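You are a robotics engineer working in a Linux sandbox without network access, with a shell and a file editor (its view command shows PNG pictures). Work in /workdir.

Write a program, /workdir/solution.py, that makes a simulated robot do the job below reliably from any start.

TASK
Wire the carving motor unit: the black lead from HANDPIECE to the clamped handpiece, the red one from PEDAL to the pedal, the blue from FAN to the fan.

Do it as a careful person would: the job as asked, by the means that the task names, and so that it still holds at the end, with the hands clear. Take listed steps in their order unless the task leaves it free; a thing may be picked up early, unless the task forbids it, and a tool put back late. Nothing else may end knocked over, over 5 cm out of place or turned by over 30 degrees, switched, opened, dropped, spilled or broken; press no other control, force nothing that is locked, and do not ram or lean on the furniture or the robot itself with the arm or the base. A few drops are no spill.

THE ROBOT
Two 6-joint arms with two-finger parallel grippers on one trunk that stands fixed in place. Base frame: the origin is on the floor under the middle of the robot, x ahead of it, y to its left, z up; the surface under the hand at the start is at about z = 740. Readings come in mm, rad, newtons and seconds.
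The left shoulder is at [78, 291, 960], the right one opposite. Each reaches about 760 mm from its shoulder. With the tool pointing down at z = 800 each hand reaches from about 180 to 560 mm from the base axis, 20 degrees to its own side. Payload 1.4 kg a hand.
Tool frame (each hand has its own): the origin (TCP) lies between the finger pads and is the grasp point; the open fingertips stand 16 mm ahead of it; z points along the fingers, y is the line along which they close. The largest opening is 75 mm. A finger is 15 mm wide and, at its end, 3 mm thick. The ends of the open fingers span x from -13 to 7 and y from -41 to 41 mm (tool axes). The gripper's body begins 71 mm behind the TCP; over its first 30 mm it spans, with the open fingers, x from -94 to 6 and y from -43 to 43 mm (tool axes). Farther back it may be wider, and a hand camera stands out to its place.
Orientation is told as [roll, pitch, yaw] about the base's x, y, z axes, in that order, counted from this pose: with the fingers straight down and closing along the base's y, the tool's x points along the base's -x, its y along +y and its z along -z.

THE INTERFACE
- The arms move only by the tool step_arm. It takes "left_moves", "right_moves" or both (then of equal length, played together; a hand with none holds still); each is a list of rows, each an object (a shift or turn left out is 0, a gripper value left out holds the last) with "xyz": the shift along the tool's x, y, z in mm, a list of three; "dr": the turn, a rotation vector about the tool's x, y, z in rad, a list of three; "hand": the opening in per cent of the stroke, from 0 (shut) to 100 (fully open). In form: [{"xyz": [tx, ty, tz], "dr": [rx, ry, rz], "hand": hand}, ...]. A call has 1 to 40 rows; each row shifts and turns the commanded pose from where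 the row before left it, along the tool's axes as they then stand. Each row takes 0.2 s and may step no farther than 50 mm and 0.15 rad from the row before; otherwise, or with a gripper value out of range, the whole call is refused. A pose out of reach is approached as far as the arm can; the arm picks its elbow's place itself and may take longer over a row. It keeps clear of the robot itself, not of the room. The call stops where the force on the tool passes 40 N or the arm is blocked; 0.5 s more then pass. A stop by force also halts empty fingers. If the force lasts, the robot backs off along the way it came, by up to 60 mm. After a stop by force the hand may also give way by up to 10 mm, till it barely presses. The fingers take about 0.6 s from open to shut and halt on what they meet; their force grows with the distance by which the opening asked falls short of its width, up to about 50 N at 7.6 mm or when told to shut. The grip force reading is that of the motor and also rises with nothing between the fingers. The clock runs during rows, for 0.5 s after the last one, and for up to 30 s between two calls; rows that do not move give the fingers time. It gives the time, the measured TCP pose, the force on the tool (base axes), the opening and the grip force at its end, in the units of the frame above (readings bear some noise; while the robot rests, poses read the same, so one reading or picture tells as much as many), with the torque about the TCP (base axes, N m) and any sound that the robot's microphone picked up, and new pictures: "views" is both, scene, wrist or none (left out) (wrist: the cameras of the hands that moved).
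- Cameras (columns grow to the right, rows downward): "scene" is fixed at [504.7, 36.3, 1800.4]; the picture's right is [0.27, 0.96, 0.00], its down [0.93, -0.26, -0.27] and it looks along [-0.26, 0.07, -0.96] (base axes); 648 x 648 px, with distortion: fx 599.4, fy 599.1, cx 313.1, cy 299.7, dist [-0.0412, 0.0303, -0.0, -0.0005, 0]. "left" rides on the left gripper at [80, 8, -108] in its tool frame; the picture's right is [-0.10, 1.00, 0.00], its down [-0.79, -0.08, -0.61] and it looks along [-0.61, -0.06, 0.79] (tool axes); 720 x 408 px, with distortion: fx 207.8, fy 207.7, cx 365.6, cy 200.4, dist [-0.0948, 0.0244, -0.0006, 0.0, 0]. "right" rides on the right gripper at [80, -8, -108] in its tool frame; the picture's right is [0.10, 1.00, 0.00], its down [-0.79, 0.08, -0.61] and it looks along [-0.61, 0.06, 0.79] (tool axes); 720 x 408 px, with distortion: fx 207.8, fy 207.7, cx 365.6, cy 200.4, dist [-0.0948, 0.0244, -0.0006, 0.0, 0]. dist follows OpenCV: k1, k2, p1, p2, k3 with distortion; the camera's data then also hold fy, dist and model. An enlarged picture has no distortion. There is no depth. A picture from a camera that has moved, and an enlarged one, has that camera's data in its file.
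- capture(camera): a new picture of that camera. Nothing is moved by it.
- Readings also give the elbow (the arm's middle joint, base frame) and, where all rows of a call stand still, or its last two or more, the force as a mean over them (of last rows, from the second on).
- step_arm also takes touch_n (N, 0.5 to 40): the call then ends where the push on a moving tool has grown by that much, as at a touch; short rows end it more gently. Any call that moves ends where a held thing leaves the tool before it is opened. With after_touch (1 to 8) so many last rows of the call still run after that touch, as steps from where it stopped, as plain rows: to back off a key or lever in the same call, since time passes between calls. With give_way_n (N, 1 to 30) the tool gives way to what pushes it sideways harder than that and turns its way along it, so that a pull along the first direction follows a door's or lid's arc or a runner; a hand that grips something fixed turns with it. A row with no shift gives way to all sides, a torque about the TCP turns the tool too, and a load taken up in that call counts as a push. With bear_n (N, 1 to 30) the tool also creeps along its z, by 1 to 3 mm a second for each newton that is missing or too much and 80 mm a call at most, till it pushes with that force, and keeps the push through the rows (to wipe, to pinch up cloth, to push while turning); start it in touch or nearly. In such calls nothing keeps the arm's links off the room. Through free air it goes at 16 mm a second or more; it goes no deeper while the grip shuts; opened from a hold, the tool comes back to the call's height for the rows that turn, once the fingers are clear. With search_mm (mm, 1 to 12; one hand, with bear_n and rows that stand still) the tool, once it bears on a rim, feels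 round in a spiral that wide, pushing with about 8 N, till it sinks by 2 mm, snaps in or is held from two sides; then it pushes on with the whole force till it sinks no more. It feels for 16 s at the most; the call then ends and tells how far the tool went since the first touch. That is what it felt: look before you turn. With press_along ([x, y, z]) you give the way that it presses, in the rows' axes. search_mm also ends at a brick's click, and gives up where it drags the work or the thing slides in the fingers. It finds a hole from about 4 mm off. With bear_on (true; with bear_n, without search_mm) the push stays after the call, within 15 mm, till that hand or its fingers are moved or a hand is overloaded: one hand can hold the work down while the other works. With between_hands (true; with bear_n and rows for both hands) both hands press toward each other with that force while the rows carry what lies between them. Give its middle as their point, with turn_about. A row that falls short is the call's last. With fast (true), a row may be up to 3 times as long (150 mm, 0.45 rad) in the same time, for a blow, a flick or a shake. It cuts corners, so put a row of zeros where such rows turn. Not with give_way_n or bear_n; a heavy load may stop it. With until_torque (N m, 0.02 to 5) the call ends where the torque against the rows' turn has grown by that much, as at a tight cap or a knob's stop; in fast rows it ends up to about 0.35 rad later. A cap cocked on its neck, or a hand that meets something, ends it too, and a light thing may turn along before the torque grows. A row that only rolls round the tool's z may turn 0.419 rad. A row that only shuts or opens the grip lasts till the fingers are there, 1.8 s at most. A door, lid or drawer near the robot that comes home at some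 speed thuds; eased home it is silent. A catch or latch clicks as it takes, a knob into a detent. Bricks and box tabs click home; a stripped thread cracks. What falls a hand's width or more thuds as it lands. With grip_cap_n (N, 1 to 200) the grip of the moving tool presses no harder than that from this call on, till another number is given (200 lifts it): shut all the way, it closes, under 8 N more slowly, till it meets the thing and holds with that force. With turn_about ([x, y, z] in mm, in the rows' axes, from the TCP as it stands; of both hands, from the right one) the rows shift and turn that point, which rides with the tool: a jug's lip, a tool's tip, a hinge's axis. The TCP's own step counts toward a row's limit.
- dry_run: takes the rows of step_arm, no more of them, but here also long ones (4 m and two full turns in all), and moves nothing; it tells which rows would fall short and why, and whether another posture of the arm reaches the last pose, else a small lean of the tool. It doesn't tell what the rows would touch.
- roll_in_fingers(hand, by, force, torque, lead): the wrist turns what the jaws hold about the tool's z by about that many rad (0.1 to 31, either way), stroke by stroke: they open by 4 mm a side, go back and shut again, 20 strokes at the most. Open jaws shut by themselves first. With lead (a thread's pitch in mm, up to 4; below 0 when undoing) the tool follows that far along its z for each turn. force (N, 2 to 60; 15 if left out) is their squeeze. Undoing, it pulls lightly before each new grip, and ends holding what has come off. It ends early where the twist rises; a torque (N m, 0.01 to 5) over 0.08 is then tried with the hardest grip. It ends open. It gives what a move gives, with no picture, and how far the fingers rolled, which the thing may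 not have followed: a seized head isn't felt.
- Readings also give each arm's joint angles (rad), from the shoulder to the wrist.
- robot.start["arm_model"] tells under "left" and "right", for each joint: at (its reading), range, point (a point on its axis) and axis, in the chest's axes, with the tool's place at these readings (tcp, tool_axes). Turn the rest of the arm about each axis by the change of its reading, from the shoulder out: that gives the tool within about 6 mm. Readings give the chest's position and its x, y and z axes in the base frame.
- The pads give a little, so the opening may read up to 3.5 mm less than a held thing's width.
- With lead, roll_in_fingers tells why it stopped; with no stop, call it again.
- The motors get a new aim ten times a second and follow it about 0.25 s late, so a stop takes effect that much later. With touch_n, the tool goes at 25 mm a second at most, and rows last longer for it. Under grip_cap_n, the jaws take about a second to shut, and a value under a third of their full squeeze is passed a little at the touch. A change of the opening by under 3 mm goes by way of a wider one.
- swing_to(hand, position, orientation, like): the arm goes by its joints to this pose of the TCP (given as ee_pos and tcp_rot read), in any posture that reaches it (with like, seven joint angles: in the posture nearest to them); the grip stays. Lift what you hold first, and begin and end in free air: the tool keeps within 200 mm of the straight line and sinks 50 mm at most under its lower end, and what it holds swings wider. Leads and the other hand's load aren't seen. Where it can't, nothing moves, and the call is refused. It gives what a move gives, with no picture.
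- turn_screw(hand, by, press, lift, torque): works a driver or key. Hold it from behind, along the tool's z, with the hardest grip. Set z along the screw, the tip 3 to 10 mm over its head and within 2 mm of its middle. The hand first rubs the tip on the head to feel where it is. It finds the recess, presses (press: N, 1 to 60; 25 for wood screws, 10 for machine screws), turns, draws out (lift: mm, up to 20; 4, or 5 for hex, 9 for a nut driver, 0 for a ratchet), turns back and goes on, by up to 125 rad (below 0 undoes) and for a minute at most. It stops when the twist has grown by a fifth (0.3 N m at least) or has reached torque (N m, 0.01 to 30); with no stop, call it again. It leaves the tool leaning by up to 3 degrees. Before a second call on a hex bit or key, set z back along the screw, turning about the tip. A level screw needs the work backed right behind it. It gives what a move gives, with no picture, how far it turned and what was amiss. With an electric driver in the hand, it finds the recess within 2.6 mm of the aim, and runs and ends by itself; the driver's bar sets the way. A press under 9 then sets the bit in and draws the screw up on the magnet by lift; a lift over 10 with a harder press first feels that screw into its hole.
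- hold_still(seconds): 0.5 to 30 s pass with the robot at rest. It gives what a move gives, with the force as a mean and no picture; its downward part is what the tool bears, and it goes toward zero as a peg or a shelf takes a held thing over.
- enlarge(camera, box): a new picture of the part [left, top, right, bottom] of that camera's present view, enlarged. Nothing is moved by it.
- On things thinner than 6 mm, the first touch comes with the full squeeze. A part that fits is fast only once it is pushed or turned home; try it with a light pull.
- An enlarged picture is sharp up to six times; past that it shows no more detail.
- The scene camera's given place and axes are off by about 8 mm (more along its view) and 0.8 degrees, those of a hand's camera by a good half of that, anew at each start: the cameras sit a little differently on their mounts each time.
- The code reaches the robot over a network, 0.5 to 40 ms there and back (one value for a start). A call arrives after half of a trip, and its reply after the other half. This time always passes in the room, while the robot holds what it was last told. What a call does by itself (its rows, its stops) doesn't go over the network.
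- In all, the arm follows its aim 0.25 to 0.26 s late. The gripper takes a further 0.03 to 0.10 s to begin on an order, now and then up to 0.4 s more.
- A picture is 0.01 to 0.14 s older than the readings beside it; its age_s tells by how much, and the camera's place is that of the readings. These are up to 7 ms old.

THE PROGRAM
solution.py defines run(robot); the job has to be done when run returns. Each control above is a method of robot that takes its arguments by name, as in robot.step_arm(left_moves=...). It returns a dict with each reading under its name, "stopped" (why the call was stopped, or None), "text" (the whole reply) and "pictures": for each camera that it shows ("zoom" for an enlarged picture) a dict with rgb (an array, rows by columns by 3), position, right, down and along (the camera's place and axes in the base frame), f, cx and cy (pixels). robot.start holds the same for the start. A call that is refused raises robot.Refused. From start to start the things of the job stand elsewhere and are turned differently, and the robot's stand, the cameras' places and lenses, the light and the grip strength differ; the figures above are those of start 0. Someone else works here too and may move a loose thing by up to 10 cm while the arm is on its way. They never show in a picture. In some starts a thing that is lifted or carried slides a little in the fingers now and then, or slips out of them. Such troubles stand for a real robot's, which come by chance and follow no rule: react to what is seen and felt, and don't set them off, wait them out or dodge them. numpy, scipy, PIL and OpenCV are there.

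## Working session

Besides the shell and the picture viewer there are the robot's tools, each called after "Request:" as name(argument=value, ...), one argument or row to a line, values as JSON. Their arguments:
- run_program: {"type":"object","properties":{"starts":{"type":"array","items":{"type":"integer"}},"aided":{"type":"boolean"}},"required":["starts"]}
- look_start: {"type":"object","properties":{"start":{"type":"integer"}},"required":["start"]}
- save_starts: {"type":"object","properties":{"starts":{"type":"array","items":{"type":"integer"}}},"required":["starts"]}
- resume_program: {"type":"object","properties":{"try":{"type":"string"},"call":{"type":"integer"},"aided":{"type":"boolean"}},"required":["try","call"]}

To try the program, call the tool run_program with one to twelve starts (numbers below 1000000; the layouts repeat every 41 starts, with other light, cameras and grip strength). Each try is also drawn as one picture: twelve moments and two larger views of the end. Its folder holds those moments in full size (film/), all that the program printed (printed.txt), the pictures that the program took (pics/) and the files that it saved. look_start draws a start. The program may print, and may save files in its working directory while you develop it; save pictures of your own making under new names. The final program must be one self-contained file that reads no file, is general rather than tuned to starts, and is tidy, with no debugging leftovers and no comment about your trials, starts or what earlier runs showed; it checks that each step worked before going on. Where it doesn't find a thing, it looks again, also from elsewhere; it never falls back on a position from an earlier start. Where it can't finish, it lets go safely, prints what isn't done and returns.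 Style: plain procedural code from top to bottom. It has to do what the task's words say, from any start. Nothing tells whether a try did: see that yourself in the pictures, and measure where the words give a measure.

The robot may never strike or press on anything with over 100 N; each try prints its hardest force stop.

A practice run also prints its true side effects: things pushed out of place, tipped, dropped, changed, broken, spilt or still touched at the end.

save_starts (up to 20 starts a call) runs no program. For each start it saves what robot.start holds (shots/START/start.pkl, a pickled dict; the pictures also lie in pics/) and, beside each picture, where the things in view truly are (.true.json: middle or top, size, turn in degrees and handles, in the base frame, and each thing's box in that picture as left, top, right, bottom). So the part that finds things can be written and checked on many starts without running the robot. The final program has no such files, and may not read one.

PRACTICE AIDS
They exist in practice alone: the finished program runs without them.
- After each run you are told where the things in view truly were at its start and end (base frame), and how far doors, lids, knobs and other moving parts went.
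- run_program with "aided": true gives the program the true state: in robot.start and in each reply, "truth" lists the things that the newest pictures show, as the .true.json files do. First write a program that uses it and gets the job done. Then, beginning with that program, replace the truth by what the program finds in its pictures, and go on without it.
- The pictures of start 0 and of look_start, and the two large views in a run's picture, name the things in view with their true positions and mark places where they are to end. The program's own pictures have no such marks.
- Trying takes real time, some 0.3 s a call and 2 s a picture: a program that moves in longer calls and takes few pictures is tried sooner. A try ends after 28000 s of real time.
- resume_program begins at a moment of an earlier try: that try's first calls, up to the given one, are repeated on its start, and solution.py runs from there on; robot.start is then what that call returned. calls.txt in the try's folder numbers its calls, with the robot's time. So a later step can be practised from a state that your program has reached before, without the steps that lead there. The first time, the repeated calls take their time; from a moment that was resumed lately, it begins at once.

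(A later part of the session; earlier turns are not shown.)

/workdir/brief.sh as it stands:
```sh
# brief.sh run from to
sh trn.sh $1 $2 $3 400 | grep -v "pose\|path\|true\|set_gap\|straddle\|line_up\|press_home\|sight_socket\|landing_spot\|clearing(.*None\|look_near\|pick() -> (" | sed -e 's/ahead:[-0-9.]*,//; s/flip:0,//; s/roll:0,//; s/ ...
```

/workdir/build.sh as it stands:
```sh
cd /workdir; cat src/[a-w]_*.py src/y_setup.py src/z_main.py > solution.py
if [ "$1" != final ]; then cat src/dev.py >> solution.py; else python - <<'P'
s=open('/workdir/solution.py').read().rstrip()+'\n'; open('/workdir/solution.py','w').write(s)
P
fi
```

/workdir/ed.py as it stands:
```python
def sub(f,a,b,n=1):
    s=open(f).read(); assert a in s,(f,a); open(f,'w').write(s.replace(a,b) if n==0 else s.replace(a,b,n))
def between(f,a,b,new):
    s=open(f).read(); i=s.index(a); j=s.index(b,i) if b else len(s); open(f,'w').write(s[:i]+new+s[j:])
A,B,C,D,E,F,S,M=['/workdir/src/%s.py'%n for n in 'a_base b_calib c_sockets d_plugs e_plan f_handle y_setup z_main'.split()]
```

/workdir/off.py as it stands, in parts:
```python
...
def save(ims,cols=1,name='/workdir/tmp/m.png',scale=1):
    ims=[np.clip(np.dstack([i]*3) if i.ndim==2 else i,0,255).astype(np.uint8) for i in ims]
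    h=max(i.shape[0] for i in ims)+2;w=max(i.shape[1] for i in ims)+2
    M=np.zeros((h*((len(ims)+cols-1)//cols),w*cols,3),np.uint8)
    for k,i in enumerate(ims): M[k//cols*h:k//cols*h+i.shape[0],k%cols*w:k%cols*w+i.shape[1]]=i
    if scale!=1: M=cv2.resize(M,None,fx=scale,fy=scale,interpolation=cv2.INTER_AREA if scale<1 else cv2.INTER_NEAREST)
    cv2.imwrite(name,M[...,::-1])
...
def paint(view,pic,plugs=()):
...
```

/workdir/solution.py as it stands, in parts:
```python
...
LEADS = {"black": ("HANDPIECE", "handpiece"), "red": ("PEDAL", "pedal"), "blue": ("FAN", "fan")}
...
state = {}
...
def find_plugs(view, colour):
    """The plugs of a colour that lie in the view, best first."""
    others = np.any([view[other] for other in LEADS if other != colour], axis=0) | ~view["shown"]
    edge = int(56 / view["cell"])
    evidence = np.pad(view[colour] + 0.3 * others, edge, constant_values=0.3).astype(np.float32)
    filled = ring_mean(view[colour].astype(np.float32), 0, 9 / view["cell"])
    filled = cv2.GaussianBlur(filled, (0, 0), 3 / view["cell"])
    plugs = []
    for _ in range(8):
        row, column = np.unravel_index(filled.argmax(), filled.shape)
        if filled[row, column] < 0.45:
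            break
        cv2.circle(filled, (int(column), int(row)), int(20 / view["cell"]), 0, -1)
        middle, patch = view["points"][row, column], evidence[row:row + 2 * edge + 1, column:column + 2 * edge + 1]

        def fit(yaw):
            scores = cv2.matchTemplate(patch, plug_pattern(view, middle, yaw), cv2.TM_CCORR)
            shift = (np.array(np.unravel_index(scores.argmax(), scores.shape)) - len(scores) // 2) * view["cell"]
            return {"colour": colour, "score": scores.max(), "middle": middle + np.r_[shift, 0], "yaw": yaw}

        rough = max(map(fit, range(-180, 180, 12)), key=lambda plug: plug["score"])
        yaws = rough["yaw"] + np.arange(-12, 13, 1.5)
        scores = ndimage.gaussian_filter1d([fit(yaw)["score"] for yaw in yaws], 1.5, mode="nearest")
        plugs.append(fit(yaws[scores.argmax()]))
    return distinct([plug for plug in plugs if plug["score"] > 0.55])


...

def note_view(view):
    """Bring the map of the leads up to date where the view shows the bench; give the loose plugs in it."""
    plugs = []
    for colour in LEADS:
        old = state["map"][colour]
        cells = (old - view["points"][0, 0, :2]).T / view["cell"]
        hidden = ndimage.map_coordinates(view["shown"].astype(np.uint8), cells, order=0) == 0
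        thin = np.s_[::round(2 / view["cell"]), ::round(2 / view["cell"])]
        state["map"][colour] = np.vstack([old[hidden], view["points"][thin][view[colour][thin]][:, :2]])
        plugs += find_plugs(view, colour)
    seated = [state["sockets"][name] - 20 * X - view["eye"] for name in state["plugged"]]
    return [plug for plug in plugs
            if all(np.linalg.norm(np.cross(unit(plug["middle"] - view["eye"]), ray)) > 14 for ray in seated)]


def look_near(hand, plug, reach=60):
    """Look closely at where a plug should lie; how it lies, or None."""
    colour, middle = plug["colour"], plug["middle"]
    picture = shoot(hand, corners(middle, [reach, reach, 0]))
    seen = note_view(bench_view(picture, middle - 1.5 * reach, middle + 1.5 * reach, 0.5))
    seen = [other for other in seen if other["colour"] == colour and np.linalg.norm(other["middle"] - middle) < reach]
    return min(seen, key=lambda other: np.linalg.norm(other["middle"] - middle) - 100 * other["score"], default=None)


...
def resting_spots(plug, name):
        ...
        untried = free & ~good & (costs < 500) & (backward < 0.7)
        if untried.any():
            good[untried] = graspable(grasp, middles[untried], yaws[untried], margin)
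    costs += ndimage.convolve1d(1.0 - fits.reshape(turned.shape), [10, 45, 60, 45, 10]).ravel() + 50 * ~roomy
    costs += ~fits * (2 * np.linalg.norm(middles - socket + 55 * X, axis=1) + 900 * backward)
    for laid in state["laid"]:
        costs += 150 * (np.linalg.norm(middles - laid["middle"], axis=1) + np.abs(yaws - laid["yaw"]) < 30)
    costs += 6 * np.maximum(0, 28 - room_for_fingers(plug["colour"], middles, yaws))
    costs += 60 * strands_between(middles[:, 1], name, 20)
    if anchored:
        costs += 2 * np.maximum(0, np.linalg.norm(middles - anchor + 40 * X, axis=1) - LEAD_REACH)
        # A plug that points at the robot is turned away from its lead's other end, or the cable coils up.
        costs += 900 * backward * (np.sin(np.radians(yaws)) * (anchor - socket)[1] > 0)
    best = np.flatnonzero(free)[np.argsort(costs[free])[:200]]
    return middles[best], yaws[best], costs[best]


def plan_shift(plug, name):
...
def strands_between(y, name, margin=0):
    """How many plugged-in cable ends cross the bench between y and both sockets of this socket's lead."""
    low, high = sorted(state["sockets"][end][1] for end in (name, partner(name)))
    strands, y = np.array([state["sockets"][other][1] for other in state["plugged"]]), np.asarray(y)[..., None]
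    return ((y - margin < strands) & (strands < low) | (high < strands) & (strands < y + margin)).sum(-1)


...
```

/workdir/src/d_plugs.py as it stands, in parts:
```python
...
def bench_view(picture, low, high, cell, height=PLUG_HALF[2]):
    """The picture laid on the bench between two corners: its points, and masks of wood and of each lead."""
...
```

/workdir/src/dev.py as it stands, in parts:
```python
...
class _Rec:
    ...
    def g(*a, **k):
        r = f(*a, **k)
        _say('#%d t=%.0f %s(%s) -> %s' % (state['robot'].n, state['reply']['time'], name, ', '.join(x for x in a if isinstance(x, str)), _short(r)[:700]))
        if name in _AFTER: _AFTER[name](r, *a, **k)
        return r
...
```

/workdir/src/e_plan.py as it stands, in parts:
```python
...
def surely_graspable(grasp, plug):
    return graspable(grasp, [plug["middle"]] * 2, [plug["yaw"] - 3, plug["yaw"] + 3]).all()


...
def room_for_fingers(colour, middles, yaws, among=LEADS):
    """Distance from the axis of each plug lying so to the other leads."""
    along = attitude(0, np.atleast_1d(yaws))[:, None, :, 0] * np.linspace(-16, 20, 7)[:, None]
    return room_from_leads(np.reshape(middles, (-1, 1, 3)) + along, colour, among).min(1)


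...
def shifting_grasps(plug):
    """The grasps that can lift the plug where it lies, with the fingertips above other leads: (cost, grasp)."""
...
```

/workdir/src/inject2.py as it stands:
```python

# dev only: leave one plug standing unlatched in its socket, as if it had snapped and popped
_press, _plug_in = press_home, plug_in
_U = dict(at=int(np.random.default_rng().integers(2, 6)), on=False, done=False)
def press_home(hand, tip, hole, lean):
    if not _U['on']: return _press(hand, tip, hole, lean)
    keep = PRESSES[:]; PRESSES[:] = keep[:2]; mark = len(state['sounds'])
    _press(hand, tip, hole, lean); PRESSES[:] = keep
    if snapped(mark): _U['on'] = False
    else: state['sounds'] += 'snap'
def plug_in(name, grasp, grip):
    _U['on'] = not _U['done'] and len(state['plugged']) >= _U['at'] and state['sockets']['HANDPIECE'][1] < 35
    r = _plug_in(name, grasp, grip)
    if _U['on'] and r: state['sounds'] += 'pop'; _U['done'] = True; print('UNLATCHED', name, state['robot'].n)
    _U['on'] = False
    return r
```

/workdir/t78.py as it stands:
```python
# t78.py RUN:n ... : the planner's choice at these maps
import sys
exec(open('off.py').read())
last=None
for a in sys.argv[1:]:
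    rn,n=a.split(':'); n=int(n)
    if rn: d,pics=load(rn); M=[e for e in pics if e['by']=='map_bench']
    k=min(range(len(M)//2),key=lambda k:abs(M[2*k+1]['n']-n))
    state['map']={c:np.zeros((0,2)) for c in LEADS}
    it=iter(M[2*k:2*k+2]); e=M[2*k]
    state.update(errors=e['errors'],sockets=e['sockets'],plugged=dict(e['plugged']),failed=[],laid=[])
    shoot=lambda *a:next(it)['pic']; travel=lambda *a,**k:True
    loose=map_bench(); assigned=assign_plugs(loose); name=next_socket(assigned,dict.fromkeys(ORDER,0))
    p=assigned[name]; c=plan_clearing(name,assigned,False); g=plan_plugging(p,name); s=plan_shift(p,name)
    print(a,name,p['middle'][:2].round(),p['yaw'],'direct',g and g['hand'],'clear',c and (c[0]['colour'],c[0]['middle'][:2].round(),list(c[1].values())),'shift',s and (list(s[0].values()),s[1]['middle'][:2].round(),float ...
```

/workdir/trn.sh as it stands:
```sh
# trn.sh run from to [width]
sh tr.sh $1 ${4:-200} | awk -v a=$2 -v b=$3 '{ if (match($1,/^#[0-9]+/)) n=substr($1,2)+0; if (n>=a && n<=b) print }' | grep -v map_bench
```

View /workdir/tmp/m.png

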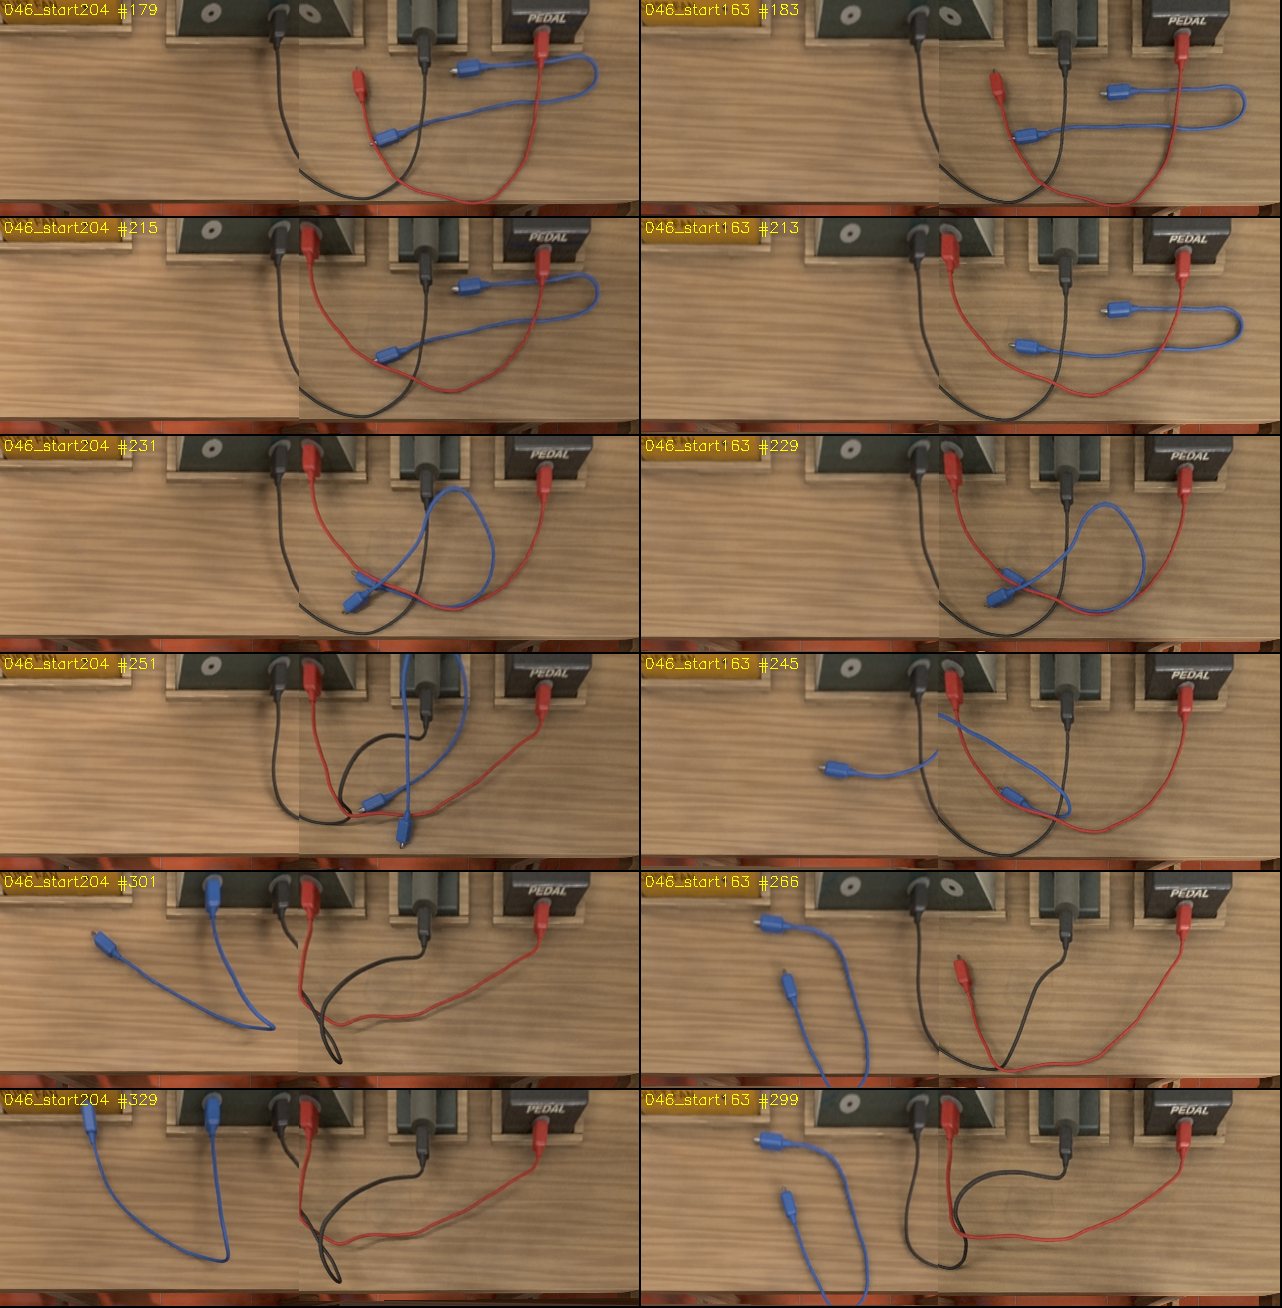

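```bash
cd /workdir && sh brief.sh 046_start163 210 270; for s in 40 122 81; do echo $s; sh brief.sh 045_start$s 200 330 | grep -v "grasp \[\|snap"| head -14; done; cat >> t78.py <<'E'
    if os.environ.get('V'):
        for nm,q in assigned.items():
            print('    ',nm,q['middle'][:2].round(),q['yaw'],'room',[room_for_fingers(q['colour'],q['middle'],q['yaw'],[c]).round()[0].item() for c in ('black','red')],next(((round(c),list(g.values())) for c,g in shifting_grasps(q) if not g['flip'] and surely_graspable(g,q)),None))
        for e in M[2*k:2*k+2]:
            v=bench_view(e['pic'],[290,-480],[520,0],1); ims.append(paint(v,e['pic']))
        save(ims,2)
E
sed -i 's/^import sys$/import sys,os/; s/^last=None/ims=[]/' t78.py; V=1 python t78.py 046_start204:215 046_start163:213
```

```text
#213 next_socket() -> FAN
#213 plan_shift(FAN) -> ({right,lean:15,lift:4}, {blue,0.84,[ 361.6 -151. ],yaw:93})
 grasp ['right', 15, 3.5, 0, 0, 4.0]
#229 next_socket() -> fan
#229 plan_shift(fan) -> ({right,lean:15,lift:4}, {blue,0.79,[418.5 52.4],yaw:55.50})
 grasp ['right', 15, 3.5, 0, 0, 4.0]
#245 next_socket() -> fan
#245 plan_clearing(fan) -> ({blue,0.85,[424.4 50.6],yaw:79.50}, {right,lean:15,lift:4})
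 grasp ['right', 15, 3.5, 0, 0, 4.0]
#257 hoist(FAN) -> None
#262 set_aside(FAN) -> None
#266 next_socket() -> PEDAL
40
#215 next_socket() -> FAN
#215 plan_clearing(FAN) -> ({blue,0.82,[ 471.8 -331.2 ],yaw:90}, {right,lean:15,lift:4})
#228 hoist(FAN) -> None
#233 set_aside(FAN) -> None
#237 next_socket() -> fan
#252 hoist(fan) -> None
#279 next_socket() -> FAN
#279 plan_shift(FAN) -> ({left,lean:15,lift:4}, {blue,0.82,[429.2 130.7],yaw:-21})
#325 next_socket() -> None
122
#232 next_socket() -> FAN
#232 plan_shift(FAN) -> ({right,lean:0,roll:12,flip:180,lift:2.50}, {blue,0.85,[ 422.1 -318.5 ],yaw:85.50})
#248 next_socket() -> fan
#248 plan_clearing(fan) -> ({blue,0.82,[ 422.3 -312.9 ],yaw:87}, {right,lean:15,lift:4})
#260 hoist(FAN) -> None
#265 set_aside(FAN) -> None
#269 next_socket() -> FAN
#269 plan_clearing(FAN) -> ({blue,0.80,[453.3 17.1],yaw:51}, {left,lean:15,lift:4})
#277 pick() -> None
#281 next_socket() -> fan
#281 plan_clearing(fan) -> ({blue,0.80,[450.3 20.1],yaw:52.50}, {right,lean:15,lift:4})
#293 hoist(FAN) -> None
#298 set_aside(FAN) -> None
#302 next_socket() -> FAN
81
#211 next_socket() -> FAN
#211 plan_shift(FAN) -> ({right,lean:30,lift:4}, {blue,0.85,[ 436.8 -317.6 ],yaw:67.50})
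#238 hoist(FAN) -> None
#262 next_socket() -> fan
#295 next_socket() -> None
046_start204:215 FAN [ 482. -303.] 96.0 direct None clear None shift (['right', 30, 14.0, 0, 0, 4.0], array([ 355., -146.]), 96.0, True)
     FAN [ 482. -303.] 96.0 room [0.0, 65.0] (5, ['right', 30, 14.0, 0, 0, 4.0])
     fan [ 392. -198.] 111.0 room [21.0, 1.0] (0, ['right', 15, 3.5, 0, 0, 4.0])
046_start163:213 FAN [ 455. -316.] 93.0 direct None clear None shift (['right', 15, 3.5, 0, 0, 4.0], array([ 362., -151.]), 93.0, True)
     fan [ 407. -198.] 82.5 room [27.0, 8.0] (0, ['right', 15, 3.5, 0, 0, 4.0])
     FAN [ 455. -316.] 93.0 room [10.0, 52.0] (0, ['right', 15, 3.5, 0, 0, 4.0])
```

View /workdir/tmp/m.png

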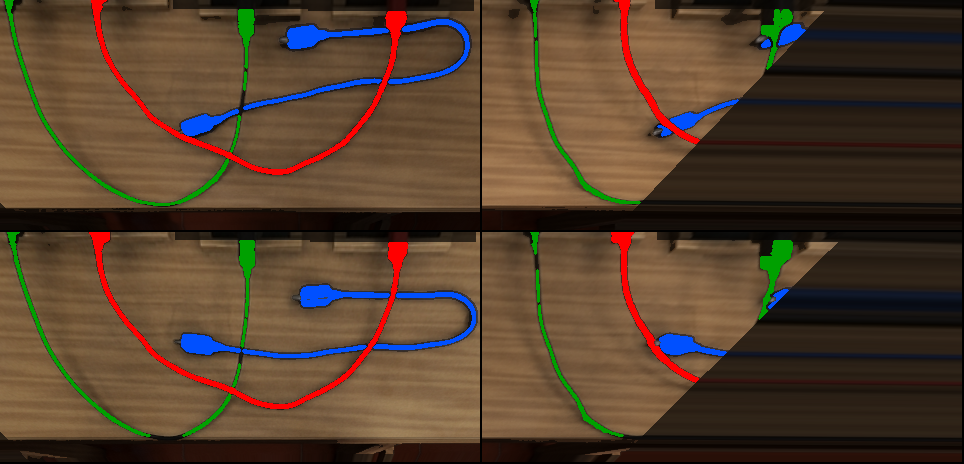

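```bash
cd /workdir && python - <<'E'
exec(open('ed.py').read())
between(D,'def note_view(view)','    seated = [','''def note_leads(views):
    """Bring the map of the leads up to date where the views show the bench, trusting the nearer view."""
    points, cell = views[0]["points"], views[0]["cell"]
    spans = [np.where(view["shown"], np.linalg.norm(points - view["eye"], axis=2), np.inf) for view in views]
    trusted = np.array(spans) < np.min(spans, axis=0) + 25
    thin = np.s_[::round(2 / cell), ::round(2 / cell)]
    for colour in LEADS:
        old, new = state["map"][colour], (trusted & [view[colour] for view in views]).any(0)
        hidden = ndimage.map_coordinates(trusted.sum(0), (old - points[0, 0, :2]).T / cell, order=0) == 0
        state["map"][colour] = np.vstack([old[hidden], points[thin][new[thin]][:, :2]])


def loose_plugs(view):
    """The plugs in the view, but for those that stand in sockets."""
    plugs = [plug for colour in LEADS for plug in find_plugs(view, colour)]
''')
sub(D,'''    seen = note_view(bench_view(picture, middle - 1.5 * reach, middle + 1.5 * reach, 0.5))
    seen = [other for other in seen if other["colour"] == colour and np.linalg.norm(other["middle"] - middle) < reach]
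''','''    view = bench_view(picture, middle - 1.5 * reach, middle + 1.5 * reach, 0.5)
    note_leads([view])
    seen = [other for other in loose_plugs(view)
            if other["colour"] == colour and np.linalg.norm(other["middle"] - middle) < reach]
''')
sub(D,'''    plugs = []
    for picture in pictures:
        view = bench_view(picture, low, high, 1)
        plugs += [dict(plug, score=plug["score"] - abs(plug["middle"][1] - view["eye"][1]) / 2000)
                  for plug in note_view(view)]
''','''    views = [bench_view(picture, low, high, 1) for picture in pictures]
    note_leads(views)
    plugs = [dict(plug, score=plug["score"] - abs(plug["middle"][1] - view["eye"][1]) / 2000)
             for view in views for plug in loose_plugs(view)]
''')
sub(E,'''    costs += 60 * strands_between(middles[:, 1], name, 20)
    if anchored:
''','''    if anchored:
        costs += 60 * strands_between(middles[:, 1], name, 20)
''')
sub(E,'''(anchor - socket)[1] > 0)
''','''(anchor - socket)[1] > 0)
    else:
        # A loose lead may lie under a plugged one; lifted over that, it would be wound round it.
        costs += 300 * (strands_between(middles[:, 1], name) != strands_between(plug["middle"][1], name))
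''')
E
V=1 python t78.py 046_start204:215 046_start163:213 045_start122:232 045_start81:211; sh build.sh final && awk 'length>120' solution.py; python -c "import solution"; sh build.sh; sed -i "s/ and state\['sockets'\]\['HANDPIECE'\]\[1\] < 35/ and state['sockets']['HANDPIECE'][0] < 485/; s/integers(2, 6)/integers(3, 6)/" src/inject2.py; cat src/inject2.py >> solution.py
```

```text
046_start204:215 FAN [ 482. -303.] 96.0 direct None clear ('blue', array([ 482., -303.]), ['right', 30, 5.0, 0, 0, 4.0]) shift (['right', 30, 5.0, 0, 0, 4.0], array([ 483., -318.]), 66.0, True)
     FAN [ 482. -303.] 96.0 room [34.0, 65.0] (5, ['right', 30, 5.0, 0, 0, 4.0])
     fan [ 392. -198.] 111.0 room [21.0, 1.0] (0, ['right', 15, 8.5, 0, 0, 4.0])
046_start163:213 FAN [ 455. -316.] 93.0 direct None clear ('blue', array([ 455., -316.]), ['right', 15, 3.5, 0, 0, 4.0]) shift (['right', 30, 5.0, 0, 0, 4.0], array([ 454., -296.]), 78.0, True)
     fan [ 407. -198.] 82.5 room [23.0, 24.0] (0, ['right', 15, 3.5, 0, 0, 4.0])
     FAN [ 455. -316.] 93.0 room [51.0, 52.0] (0, ['right', 15, 3.5, 0, 0, 4.0])
045_start122:232 FAN [ 483. -292.] 100.5 direct None clear None shift (['right', 0, 2.0, 12, 180, 2.5], array([ 464., -311.]), 85.5, True)
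     FAN [ 483. -292.] 100.5 room [22.0, 78.0] None
     fan [ 391. -190.] 111.0 room [31.0, 0.0] (0, ['right', 15, 12.5, 0, 0, 4.0])
045_start81:211 FAN [ 461. -306.] 82.5 direct right clear None shift (['right', 30, 5.0, 0, 0, 4.0], array([ 437., -318.]), 67.5, True)
     FAN [ 461. -306.] 82.5 room [43.0, 63.0] (5, ['right', 30, 5.0, 0, 0, 4.0])
     fan [ 408. -190.] 79.5 room [31.0, 12.0] (0, ['right', 15, 3.5, 0, 0, 4.0])
```

Request:
run_program(
  starts=[163,204,245,286,49,111,110,56,58,64,57,51],
  aided=true,
)

```text
start 163: the program ran to its end; ended at 648 s after 324 calls; force stops 0; side effects: none; picture: runs/047_start163/film.png
truly, at the start (base frame, mm): red lead middle [386.0, -175.0, 744.0]; red plug middle [372.0, 53.0, 747.0], turned -103.0 degrees; red plug middle [388.0, -405.0, 747.0], turned 10.0 degrees; blue lead middle [398.0, -59.0, 743.0]; blue plug middle [389.0, 169.0, 747.0], turned -66.0 degrees; blue plug middle [408.0, -286.0, 747.0], turned -72.0 degrees; black lead middle [343.0, -114.0, 743.0]; black plug middle [347.0, 115.0, 747.0], turned 92.0 degrees; black plug middle [339.0, -344.0, 747.0], turned 36.0 degrees; clamped handpiece middle [555.0, -250.0, 772.0], turned -90.0 degrees; speed pedal middle [567.0, -390.0, 765.0], turned -90.0 degrees; carving motor unit middle [572.0, -40.0, 800.0], turned -90.0 degrees; dust fan middle [579.0, 220.0, 837.0], turned -90.0 degrees
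truly, at the end (base frame, mm): red lead middle [385.0, -254.0, 760.0]; red plug middle [494.0, -118.0, 780.0], turned 2.0 degrees; red plug middle [484.0, -390.0, 763.0], turned 104.0 degrees; blue lead middle [389.0, 95.0, 772.0]; blue plug middle [508.0, 186.0, 771.0], turned -5.0 degrees; blue plug middle [494.0, 39.0, 779.0], turned 21.0 degrees; black lead middle [365.0, -143.0, 761.0]; black plug middle [494.0, -40.0, 780.0], turned -90.0 degrees; black plug middle [460.0, -250.0, 785.0], turned -133.0 degrees; ribbed lock ring middle [220.0, 450.0, 755.0], turned -90.0 degrees; gold ball burr middle [375.0, 445.0, 770.0], turned -90.0 degrees; blue taper burr middle [375.0, 485.0, 771.0], turned -90.0 degrees; collet spindle middle [375.0, 525.0, 789.0], turned -90.0 degrees; burr block middle [375.0, 485.0, 750.0], turned -90.0 degrees; speed pedal middle [568.0, -390.0, 765.0], turned -90.0 degrees; dust fan middle [579.0, 220.0, 837.0], turned -90.0 degrees
t=648 maps 9 presses [1, 1, 1, 1, 1, 1]
real 1628 s, cpu 26 s, pics 64

start 204: the program ran to its end; ended at 573 s after 295 calls; force stops 0; side effects: none; picture: runs/047_start204/film.png
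truly, at the start (base frame, mm): red lead middle [386.0, -176.0, 744.0]; red plug middle [372.0, 53.0, 747.0], turned -103.0 degrees; red plug middle [388.0, -405.0, 747.0], turned 10.0 degrees; blue lead middle [398.0, -59.0, 743.0]; blue plug middle [389.0, 169.0, 747.0], turned -66.0 degrees; blue plug middle [408.0, -286.0, 747.0], turned -72.0 degrees; black lead middle [343.0, -115.0, 743.0]; black plug middle [347.0, 115.0, 747.0], turned 92.0 degrees; black plug middle [339.0, -344.0, 747.0], turned 36.0 degrees; speed pedal middle [566.0, -390.0, 765.0], turned -90.0 degrees; clamped handpiece middle [554.0, -250.0, 772.0], turned -90.0 degrees; carving motor unit middle [571.0, -40.0, 800.0], turned -90.0 degrees; dust fan middle [579.0, 220.0, 837.0], turned -90.0 degrees
truly, at the end (base frame, mm): red lead middle [384.0, -252.0, 769.0]; red plug middle [493.0, -118.0, 780.0], turned -173.0 degrees; red plug middle [485.0, -389.0, 764.0], turned -45.0 degrees; blue lead middle [389.0, 90.0, 755.0]; blue plug middle [509.0, 185.0, 772.0], turned -68.0 degrees; blue plug middle [494.0, 38.0, 780.0], turned 125.0 degrees; black lead middle [364.0, -139.0, 763.0]; black plug middle [494.0, -40.0, 780.0], turned -90.0 degrees; black plug middle [460.0, -249.0, 785.0], turned -99.0 degrees; ribbed lock ring middle [220.0, 450.0, 755.0], turned -90.0 degrees; gold ball burr middle [375.0, 445.0, 770.0], turned -90.0 degrees; blue taper burr middle [375.0, 485.0, 771.0], turned -90.0 degrees; collet spindle middle [375.0, 525.0, 789.0], turned -90.0 degrees; burr block middle [375.0, 485.0, 750.0], turned -90.0 degrees; speed pedal middle [567.0, -390.0, 765.0], turned -90.0 degrees; dust fan middle [579.0, 220.0, 837.0], turned -90.0 degrees
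t=573 maps 8 presses [1, 1, 1, 1, 1, 1]
real 1459 s, cpu 23 s, pics 60

start 245: the program ran to its end; ended at 557 s after 289 calls; force stops 0; side effects: none; picture: runs/047_start245/film.png
truly, at the start (base frame, mm): red lead middle [386.0, -176.0, 744.0]; red plug middle [372.0, 53.0, 747.0], turned -103.0 degrees; red plug middle [388.0, -405.0, 747.0], turned 10.0 degrees; blue lead middle [398.0, -59.0, 743.0]; blue plug middle [389.0, 169.0, 747.0], turned -66.0 degrees; blue plug middle [408.0, -286.0, 747.0], turned -72.0 degrees; black lead middle [343.0, -115.0, 743.0]; black plug middle [347.0, 115.0, 747.0], turned 92.0 degrees; black plug middle [339.0, -344.0, 747.0], turned 36.0 degrees; clamped handpiece middle [554.0, -250.0, 772.0], turned -90.0 degrees; carving motor unit middle [571.0, -40.0, 800.0], turned -90.0 degrees; speed pedal middle [566.0, -390.0, 765.0], turned -90.0 degrees; dust fan middle [579.0, 220.0, 837.0], turned -90.0 degrees
truly, at the end (base frame, mm): red lead middle [385.0, -245.0, 777.0]; red plug middle [495.0, -118.0, 780.0], turned 48.0 degrees; red plug middle [484.0, -389.0, 764.0], turned 46.0 degrees; blue lead middle [388.0, 92.0, 754.0]; blue plug middle [508.0, 186.0, 771.0], turned -8.0 degrees; blue plug middle [494.0, 38.0, 780.0], turned 137.0 degrees; black lead middle [365.0, -139.0, 766.0]; black plug middle [494.0, -40.0, 780.0], turned -90.0 degrees; black plug middle [460.0, -249.0, 785.0], turned -90.0 degrees; ribbed lock ring middle [220.0, 450.0, 755.0], turned -90.0 degrees; gold ball burr middle [375.0, 445.0, 770.0], turned -90.0 degrees; blue taper burr middle [375.0, 485.0, 771.0], turned -90.0 degrees; collet spindle middle [375.0, 525.0, 789.0], turned -90.0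 degrees; nose tip middle [250.0, 525.0, 745.0], turned -90.0 degrees; burr block middle [375.0, 485.0, 750.0], turned -90.0 degrees; speed pedal middle [567.0, -390.0, 765.0], turned -90.0 degrees
t=557 maps 8 presses [1, 1, 1, 1, 1, 1]
real 1506 s, cpu 24 s, pics 60

start 286: the program ran to its end; ended at 775 s after 367 calls; force stops 0; side effects: none; picture: runs/047_start286/film.png
truly, at the start (base frame, mm): red lead middle [386.0, -176.0, 744.0]; red plug middle [372.0, 53.0, 747.0], turned -103.0 degrees; red plug middle [388.0, -405.0, 747.0], turned 10.0 degrees; blue lead middle [398.0, -59.0, 743.0]; blue plug middle [389.0, 169.0, 747.0], turned -66.0 degrees; blue plug middle [408.0, -286.0, 747.0], turned -72.0 degrees; black lead middle [343.0, -115.0, 743.0]; black plug middle [347.0, 115.0, 747.0], turned 92.0 degrees; black plug middle [339.0, -344.0, 747.0], turned 36.0 degrees; clamped handpiece middle [554.0, -250.0, 772.0], turned -90.0 degrees; carving motor unit middle [571.0, -40.0, 800.0], turned -90.0 degrees; speed pedal middle [566.0, -390.0, 765.0], turned -90.0 degrees; dust fan middle [579.0, 220.0, 837.0], turned -90.0 degrees
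truly, at the end (base frame, mm): red lead middle [390.0, -235.0, 781.0]; red plug middle [494.0, -118.0, 780.0], turned -100.0 degrees; red plug middle [484.0, -389.0, 763.0], turned -137.0 degrees; blue lead middle [386.0, 99.0, 768.0]; blue plug middle [508.0, 185.0, 771.0], turned -10.0 degrees; blue plug middle [493.0, 37.0, 779.0], turned 38.0 degrees; black lead middle [392.0, -134.0, 789.0]; black plug middle [494.0, -40.0, 779.0], turned -90.0 degrees; black plug middle [459.0, -248.0, 786.0], turned -42.0 degrees; ribbed lock ring middle [220.0, 450.0, 755.0], turned -90.0 degrees; gold ball burr middle [375.0, 445.0, 770.0], turned -90.0 degrees; blue taper burr middle [375.0, 485.0, 771.0], turned -90.0 degrees; collet spindle middle [375.0, 525.0, 789.0], turned -90.0 degrees; burr block middle [375.0, 485.0, 750.0], turned -90.0 degrees; speed pedal middle [567.0, -390.0, 765.0], turned -90.0 degrees; dust fan middle [579.0, 220.0, 837.0], turned -90.0 degrees
t=775 maps 11 presses [1, 1, 1, 1, 1, 1]
real 1933 s, cpu 38 s, pics 74

start 49: the program ran to its end; ended at 809 s after 451 calls; force stops 0; side effects: none; picture: runs/047_start49/film.png
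truly, at the start (base frame, mm): red lead middle [387.0, -61.0, 745.0]; red plug middle [411.0, 158.0, 749.0], turned 2.0 degrees; red plug middle [356.0, -282.0, 747.0], turned -168.0 degrees; blue lead middle [393.0, 71.0, 743.0]; blue plug middle [428.0, 294.0, 747.0], turned -102.0 degrees; blue plug middle [384.0, -151.0, 747.0], turned 116.0 degrees; black lead middle [413.0, -43.0, 743.0]; black plug middle [378.0, 181.0, 748.0], turned -77.0 degrees; black plug middle [421.0, -272.0, 747.0], turned 58.0 degrees; gold ball burr middle [325.0, 495.0, 770.0], turned -90.0 degrees; blue taper burr middle [325.0, 535.0, 771.0], turned -90.0 degrees; collet spindle middle [325.0, 575.0, 789.0], turned -90.0 degrees; burr block middle [325.0, 535.0, 750.0], turned -90.0 degrees; ribbed lock ring middle [170.0, 500.0, 755.0], turned -90.0 degrees; nose tip middle [200.0, 575.0, 745.0], turned -90.0 degrees; clamped handpiece middle [505.0, -200.0, 772.0], turned -90.0 degrees
truly, at the end (base frame, mm): red lead middle [335.0, -204.0, 757.0]; red plug middle [443.0, -68.0, 780.0], turned -151.0 degrees; red plug middle [433.0, -340.0, 762.0], turned -169.0 degrees; blue lead middle [332.0, 172.0, 762.0]; blue plug middle [458.0, 235.0, 771.0], turned -35.0 degrees; blue plug middle [444.0, 89.0, 778.0], turned 11.0 degrees; black lead middle [314.0, -91.0, 760.0]; black plug middle [444.0, 11.0, 779.0], turned -91.0 degrees; black plug middle [408.0, -200.0, 784.0], turned 173.0 degrees; gold ball burr middle [325.0, 495.0, 770.0], turned -90.0 degrees; blue taper burr middle [325.0, 535.0, 771.0], turned -90.0 degrees; ribbed lock ring middle [170.0, 500.0, 755.0], turned -90.0 degrees; collet spindle middle [325.0, 575.0, 789.0], turned -90.0 degrees; burr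 block middle [325.0, 535.0, 750.0], turned -90.0 degrees; nose tip middle [200.0, 575.0, 745.0], turned -90.0 degrees; speed pedal middle [518.0, -340.0, 765.0], turned -90.0 degrees
UNLATCHED FAN 340
t=809 maps 11 presses [1, 1, 1, 1, 2, 2]
real 1985 s, cpu 36 s, pics 78

start 111: the program ran to its end; ended at 751 s after 413 calls; force stops 0; side effects: none; picture: runs/047_start111/film.png
truly, at the start (base frame, mm): red lead middle [376.0, -7.0, 743.0]; red plug middle [372.0, 221.0, 747.0], turned -48.0 degrees; red plug middle [385.0, -235.0, 747.0], turned -67.0 degrees; blue lead middle [382.0, 121.0, 745.0]; blue plug middle [404.0, 348.0, 747.0], turned -176.0 degrees; blue plug middle [382.0, -106.0, 749.0], turned 6.0 degrees; black lead middle [316.0, -43.0, 743.0]; black plug middle [320.0, 187.0, 747.0], turned 92.0 degrees; black plug middle [311.0, -272.0, 747.0], turned 36.0 degrees; clamped handpiece middle [505.0, -150.0, 772.0], turned -90.0 degrees; carving motor unit middle [521.0, 60.0, 800.0], turned -90.0 degrees; speed pedal middle [517.0, -290.0, 765.0], turned -90.0 degrees; dust fan middle [529.0, 320.0, 837.0], turned -90.0 degrees
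truly, at the end (base frame, mm): red lead middle [335.0, -158.0, 759.0]; red plug middle [442.0, -18.0, 780.0], turned -89.0 degrees; red plug middle [434.0, -291.0, 764.0], turned -52.0 degrees; blue lead middle [331.0, 218.0, 761.0]; blue plug middle [457.0, 286.0, 771.0], turned -20.0 degrees; blue plug middle [442.0, 138.0, 778.0], turned 2.0 degrees; black lead middle [313.0, -43.0, 761.0]; black plug middle [441.0, 60.0, 780.0], turned -90.0 degrees; black plug middle [409.0, -151.0, 785.0], turned 35.0 degrees; gold ball burr middle [325.0, 545.0, 770.0], turned -90.0 degrees; blue taper burr middle [325.0, 585.0, 771.0], turned -90.0 degrees; ribbed lock ring middle [170.0, 550.0, 755.0], turned -90.0 degrees; burr block middle [325.0, 585.0, 750.0], turned -90.0 degrees; collet spindle middle [325.0, 625.0, 789.0], turned -90.0 degrees; dust fan middle [528.0, 320.0, 837.0], turned -90.0 degrees; speed pedal middle [518.0, -290.0, 765.0], turned -90.0 degrees
UNLATCHED FAN 306
t=751 maps 9 presses [1, 1, 1, 1, 2, 2]
real 1742 s, cpu 29 s, pics 72

start 110: the program ran to its end; ended at 943 s after 564 calls; force stops 0; side effects: none; picture: runs/047_start110/film.png
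truly, at the start (base frame, mm): red lead middle [357.0, -87.0, 743.0]; red plug middle [412.0, 136.0, 747.0], turned 66.0 degrees; red plug middle [305.0, -310.0, 747.0], turned 73.0 degrees; blue lead middle [384.0, 143.0, 744.0]; blue plug middle [364.0, 371.0, 747.0], turned 130.0 degrees; blue plug middle [380.0, -85.0, 747.0], turned -52.0 degrees; black lead middle [374.0, 120.0, 744.0]; black plug middle [407.0, 343.0, 747.0], turned -11.0 degrees; black plug middle [311.0, -99.0, 747.0], turned -80.0 degrees; carving motor unit middle [521.0, 60.0, 800.0], turned -90.0 degrees; dust fan middle [529.0, 320.0, 837.0], turned -90.0 degrees; clamped handpiece middle [504.0, -150.0, 772.0], turned -90.0 degrees; speed pedal middle [516.0, -290.0, 765.0], turned -90.0 degrees
truly, at the end (base frame, mm): red lead middle [336.0, -156.0, 756.0]; red plug middle [443.0, -18.0, 780.0], turned 47.0 degrees; red plug middle [434.0, -291.0, 763.0], turned -133.0 degrees; blue lead middle [331.0, 220.0, 757.0]; blue plug middle [457.0, 286.0, 771.0], turned -37.0 degrees; blue plug middle [444.0, 138.0, 778.0], turned -91.0 degrees; black lead middle [315.0, -43.0, 760.0]; black plug middle [442.0, 60.0, 779.0], turned -90.0 degrees; black plug middle [410.0, -150.0, 785.0], turned -135.0 degrees; gold ball burr middle [325.0, 545.0, 770.0], turned -90.0 degrees; blue taper burr middle [325.0, 585.0, 771.0], turned -90.0 degrees; ribbed lock ring middle [170.0, 550.0, 755.0], turned -90.0 degrees; burr block middle [325.0, 585.0, 750.0], turned -90.0 degrees; collet spindle middle [325.0, 625.0, 789.0], turned -90.0 degrees; dust fan middle [528.0, 320.0, 837.0], turned -90.0 degrees; pierced panel middle [360.0, -700.0, 794.0], turned 0.0 degrees
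UNLATCHED FAN 312
t=943 maps 10 presses [1, 1, 1, 1, 8, 2]
real 2168 s, cpu 34 s, pics 84

start 56: the program ran to its end; ended at 1007 s after 595 calls; force stops 0; side effects: none; picture: runs/047_start56/film.png
truly, at the start (base frame, mm): red lead middle [380.0, -37.0, 743.0]; red plug middle [432.0, 186.0, 747.0], turned 20.0 degrees; red plug middle [348.0, -265.0, 747.0], turned -44.0 degrees; blue lead middle [376.0, 247.0, 744.0]; blue plug middle [348.0, 474.0, 747.0], turned -41.0 degrees; blue plug middle [411.0, 21.0, 748.0], turned -83.0 degrees; black lead middle [351.0, 47.0, 743.0]; black plug middle [422.0, 263.0, 747.0], turned -135.0 degrees; black plug middle [289.0, -172.0, 747.0], turned -86.0 degrees; carving motor unit middle [521.0, 110.0, 800.0], turned -90.0 degrees; clamped handpiece middle [505.0, -100.0, 772.0], turned -90.0 degrees; dust fan middle [529.0, 370.0, 837.0], turned -90.0 degrees; speed pedal middle [517.0, -240.0, 765.0], turned -90.0 degrees
truly, at the end (base frame, mm): red lead middle [334.0, -105.0, 759.0]; red plug middle [443.0, 32.0, 779.0], turned -2.0 degrees; red plug middle [432.0, -239.0, 763.0], turned 116.0 degrees; blue lead middle [331.0, 272.0, 758.0]; blue plug middle [458.0, 335.0, 771.0], turned -27.0 degrees; blue plug middle [444.0, 189.0, 778.0], turned -91.0 degrees; black lead middle [315.0, 4.0, 761.0]; black plug middle [444.0, 111.0, 779.0], turned -90.0 degrees; black plug middle [410.0, -99.0, 785.0], turned -117.0 degrees; gold ball burr middle [325.0, 595.0, 770.0], turned -90.0 degrees; dust fan middle [529.0, 370.0, 837.0], turned -90.0 degrees; blue taper burr middle [325.0, 635.0, 771.0], turned -90.0 degrees; ribbed lock ring middle [170.0, 600.0, 755.0], turned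 -90.0 degrees; pierced panel middle [360.0, -650.0, 794.0], turned 0.0 degrees; burr block middle [325.0, 635.0, 750.0], turned -90.0 degrees; lantern post middle [243.0, -700.0, 810.0], turned 0.0 degrees
UNLATCHED FAN 333
t=1007 maps 10 presses [2, 1, 1, 1, 8, 2]
real 2354 s, cpu 36 s, pics 91

start 58: the program ran to its end; ended at 968 s after 586 calls; force stops 1, the hardest at 43 N; side effects: none; picture: runs/047_start58/film.png
truly, at the start (base frame, mm): red lead middle [327.0, -102.0, 743.0]; red plug middle [376.0, 122.0, 747.0], turned 85.0 degrees; red plug middle [271.0, -325.0, 747.0], turned 77.0 degrees; blue lead middle [301.0, 219.0, 743.0]; blue plug middle [333.0, 447.0, 747.0], turned 77.0 degrees; blue plug middle [266.0, -8.0, 747.0], turned -124.0 degrees; black lead middle [323.0, -31.0, 744.0]; black plug middle [279.0, 195.0, 748.0], turned -79.0 degrees; black plug middle [358.0, -258.0, 747.0], turned -60.0 degrees; clamped handpiece middle [454.0, -100.0, 772.0], turned -90.0 degrees; carving motor unit middle [471.0, 110.0, 800.0], turned -90.0 degrees; speed pedal middle [466.0, -240.0, 765.0], turned -90.0 degrees; dust fan middle [479.0, 370.0, 837.0], turned -90.0 degrees
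truly, at the end (base frame, mm): red lead middle [284.0, -107.0, 759.0]; red plug middle [393.0, 32.0, 779.0], turned -89.0 degrees; red plug middle [383.0, -240.0, 764.0], turned 51.0 degrees; blue lead middle [281.0, 267.0, 758.0]; blue plug middle [407.0, 336.0, 771.0], turned 9.0 degrees; blue plug middle [394.0, 188.0, 779.0], turned -90.0 degrees; black lead middle [264.0, 3.0, 760.0]; black plug middle [394.0, 110.0, 779.0], turned -89.0 degrees; black plug middle [360.0, -100.0, 784.0], turned 167.0 degrees; dust fan middle [478.0, 370.0, 837.0], turned -90.0 degrees; gold ball burr middle [275.0, 595.0, 770.0], turned -90.0 degrees; pierced panel middle [310.0, -650.0, 794.0], turned 0.0 degrees; blue taper burr middle [275.0, 635.0, 771.0], turned -90.0 degrees; burr block middle [275.0, 635.0, 750.0], turned -90.0 degrees; pierced panel middle [310.0, -680.0, 794.0], turned 0.0 degrees; collet spindle middle [275.0, 675.0, 789.0], turned -90.0 degrees
UNLATCHED FAN 315
t=968 maps 11 presses [2, 1, 1, 1, 8, 2]
real 2279 s, cpu 37 s, pics 89

start 64: the program ran to its end; ended at 628 s after 335 calls; force stops 0; side effects: none; picture: runs/047_start64/film.png
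truly, at the start (base frame, mm): red lead middle [433.0, -146.0, 744.0]; red plug middle [403.0, 81.0, 747.0], turned -59.0 degrees; red plug middle [467.0, -373.0, 747.0], turned -156.0 degrees; blue lead middle [436.0, -78.0, 744.0]; blue plug middle [453.0, 149.0, 747.0], turned 6.0 degrees; blue plug middle [393.0, -295.0, 748.0], turned -128.0 degrees; black lead middle [450.0, 14.0, 743.0]; black plug middle [479.0, 240.0, 747.0], turned -86.0 degrees; black plug middle [424.0, -212.0, 747.0], turned -180.0 degrees; gold ball burr middle [375.0, 445.0, 770.0], turned -90.0 degrees; blue taper burr middle [375.0, 485.0, 771.0], turned -90.0 degrees; ribbed lock ring middle [220.0, 450.0, 755.0], turned -90.0 degrees; collet spindle middle [375.0, 525.0, 789.0], turned -90.0 degrees; burr block middle [375.0, 485.0, 750.0], turned -90.0 degrees; nose tip middle [250.0, 525.0, 745.0], turned -90.0 degrees; drive coupling middle [150.0, 530.0, 750.0], turned -90.0 degrees
truly, at the end (base frame, mm): red lead middle [386.0, -261.0, 757.0]; red plug middle [493.0, -118.0, 779.0], turned -89.0 degrees; red plug middle [484.0, -390.0, 762.0], turned 172.0 degrees; blue lead middle [383.0, 119.0, 763.0]; blue plug middle [509.0, 184.0, 772.0], turned -3.0 degrees; blue plug middle [494.0, 38.0, 780.0], turned 34.0 degrees; black lead middle [365.0, -136.0, 759.0]; black plug middle [493.0, -40.0, 780.0], turned 8.0 degrees; black plug middle [460.0, -250.0, 784.0], turned -90.0 degrees; gold ball burr middle [375.0, 445.0, 770.0], turned -90.0 degrees; blue taper burr middle [375.0, 485.0, 771.0], turned -90.0 degrees; collet spindle middle [375.0, 525.0, 789.0], turned -90.0 degrees; burr block middle [375.0, 485.0, 750.0], turned -90.0 degrees; speed pedal middle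 [567.0, -390.0, 765.0], turned -90.0 degrees; carving tool leaflet middle [569.0, 630.0, 873.0], turned -90.0 degrees; clamped handpiece middle [555.0, -250.0, 772.0], turned -90.0 degrees
t=628 maps 9 presses [1, 1, 1, 1, 1, 1]
real 1623 s, cpu 30 s, pics 69

start 57: the program ran to its end; ended at 626 s after 326 calls; force stops 0; side effects: none; picture: runs/047_start57/film.png
truly, at the start (base frame, mm): red lead middle [430.0, 25.0, 743.0]; red plug middle [477.0, 249.0, 747.0], turned 86.0 degrees; red plug middle [383.0, -200.0, 747.0], turned 80.0 degrees; blue lead middle [423.0, 214.0, 744.0]; blue plug middle [398.0, 442.0, 747.0], turned 82.0 degrees; blue plug middle [473.0, -9.0, 748.0], turned -71.0 degrees; black lead middle [439.0, 132.0, 743.0]; black plug middle [469.0, 359.0, 747.0], turned -80.0 degrees; black plug middle [429.0, -96.0, 747.0], turned -82.0 degrees; ribbed lock ring middle [220.0, 650.0, 755.0], turned -90.0 degrees; lantern post middle [293.0, -650.0, 810.0], turned 0.0 degrees; lantern post middle [247.0, -650.0, 810.0], turned 0.0 degrees; pierced panel middle [410.0, -600.0, 794.0], turned 0.0 degrees; gold ball burr middle [375.0, 645.0, 770.0], turned -90.0 degrees; pierced panel middle [410.0, -630.0, 794.0], turned 0.0 degrees; pierced panel middle [410.0, -660.0, 794.0], turned 0.0 degrees
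truly, at the end (base frame, mm): red lead middle [385.0, -57.0, 758.0]; red plug middle [494.0, 82.0, 779.0], turned -90.0 degrees; red plug middle [484.0, -191.0, 762.0], turned -148.0 degrees; blue lead middle [382.0, 319.0, 763.0]; blue plug middle [507.0, 385.0, 771.0], turned -12.0 degrees; blue plug middle [493.0, 237.0, 780.0], turned 79.0 degrees; black lead middle [365.0, 58.0, 762.0]; black plug middle [494.0, 160.0, 780.0], turned -90.0 degrees; black plug middle [460.0, -49.0, 785.0], turned -67.0 degrees; lantern post middle [247.0, -650.0, 810.0], turned 0.0 degrees; lantern post middle [293.0, -650.0, 810.0], turned 0.0 degrees; pierced panel middle [410.0, -600.0, 794.0], turned 0.0 degrees; pierced panel middle [410.0, -630.0, 794.0], turned 0.0 degrees; gold ball burr middle [375.0, 645.0, 770.0], turned -90.0 degrees; ribbed lock ring middle [220.0, 650.0, 755.0], turned -90.0 degrees; pierced panel middle [410.0, -660.0, 794.0], turned 0.0 degrees
t=626 maps 8 presses [1, 1, 1, 1, 1, 1]
real 1534 s, cpu 31 s, pics 66

start 51: the program ran to its end; ended at 605 s after 323 calls; force stops 0; side effects: none; picture: runs/047_start51/film.png
truly, at the start (base frame, mm): red lead middle [459.0, -196.0, 743.0]; red plug middle [435.0, 31.0, 747.0], turned 45.0 degrees; red plug middle [477.0, -424.0, 747.0], turned -98.0 degrees; blue lead middle [495.0, 26.0, 743.0]; blue plug middle [493.0, 256.0, 747.0], turned 93.0 degrees; blue plug middle [497.0, -204.0, 747.0], turned -172.0 degrees; black lead middle [429.0, -48.0, 744.0]; black plug middle [391.0, 178.0, 747.0], turned -47.0 degrees; black plug middle [507.0, -262.0, 748.0], turned -62.0 degrees; ribbed lock ring middle [270.0, 450.0, 755.0], turned -90.0 degrees; gold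 ball burr middle [425.0, 445.0, 770.0], turned -90.0 degrees; blue taper burr middle [425.0, 485.0, 771.0], turned -90.0 degrees; collet spindle middle [425.0, 525.0, 789.0], turned -90.0 degrees; nose tip middle [300.0, 525.0, 745.0], turned -90.0 degrees; burr block middle [425.0, 485.0, 750.0], turned -90.0 degrees; drive coupling middle [200.0, 530.0, 750.0], turned -90.0 degrees
truly, at the end (base frame, mm): red lead middle [435.0, -256.0, 758.0]; red plug middle [543.0, -119.0, 780.0], turned 79.0 degrees; red plug middle [534.0, -390.0, 764.0], turned -37.0 degrees; blue lead middle [432.0, 119.0, 763.0]; blue plug middle [559.0, 185.0, 772.0], turned -2.0 degrees; blue plug middle [543.0, 38.0, 779.0], turned 13.0 degrees; black lead middle [415.0, -137.0, 761.0]; black plug middle [544.0, -40.0, 780.0], turned -89.0 degrees; black plug middle [510.0, -250.0, 784.0], turned -90.0 degrees; ribbed lock ring middle [270.0, 450.0, 755.0], turned -90.0 degrees; gold ball burr middle [425.0, 445.0, 770.0], turned -90.0 degrees; nose tip middle [300.0, 525.0, 745.0], turned -90.0 degrees; blue taper burr middle [425.0, 485.0, 771.0], turned -90.0 degrees; collet spindle middle [425.0, 525.0, 789.0], turned -90.0 degrees; burr block middle [425.0, 485.0, 750.0], turned -90.0 degrees; speed pedal middle [617.0, -390.0, 765.0], turned -90.0 degrees
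t=605 maps 8 presses [1, 1, 1, 1, 1, 1]
real 1435 s, cpu 28 s, pics 64
```

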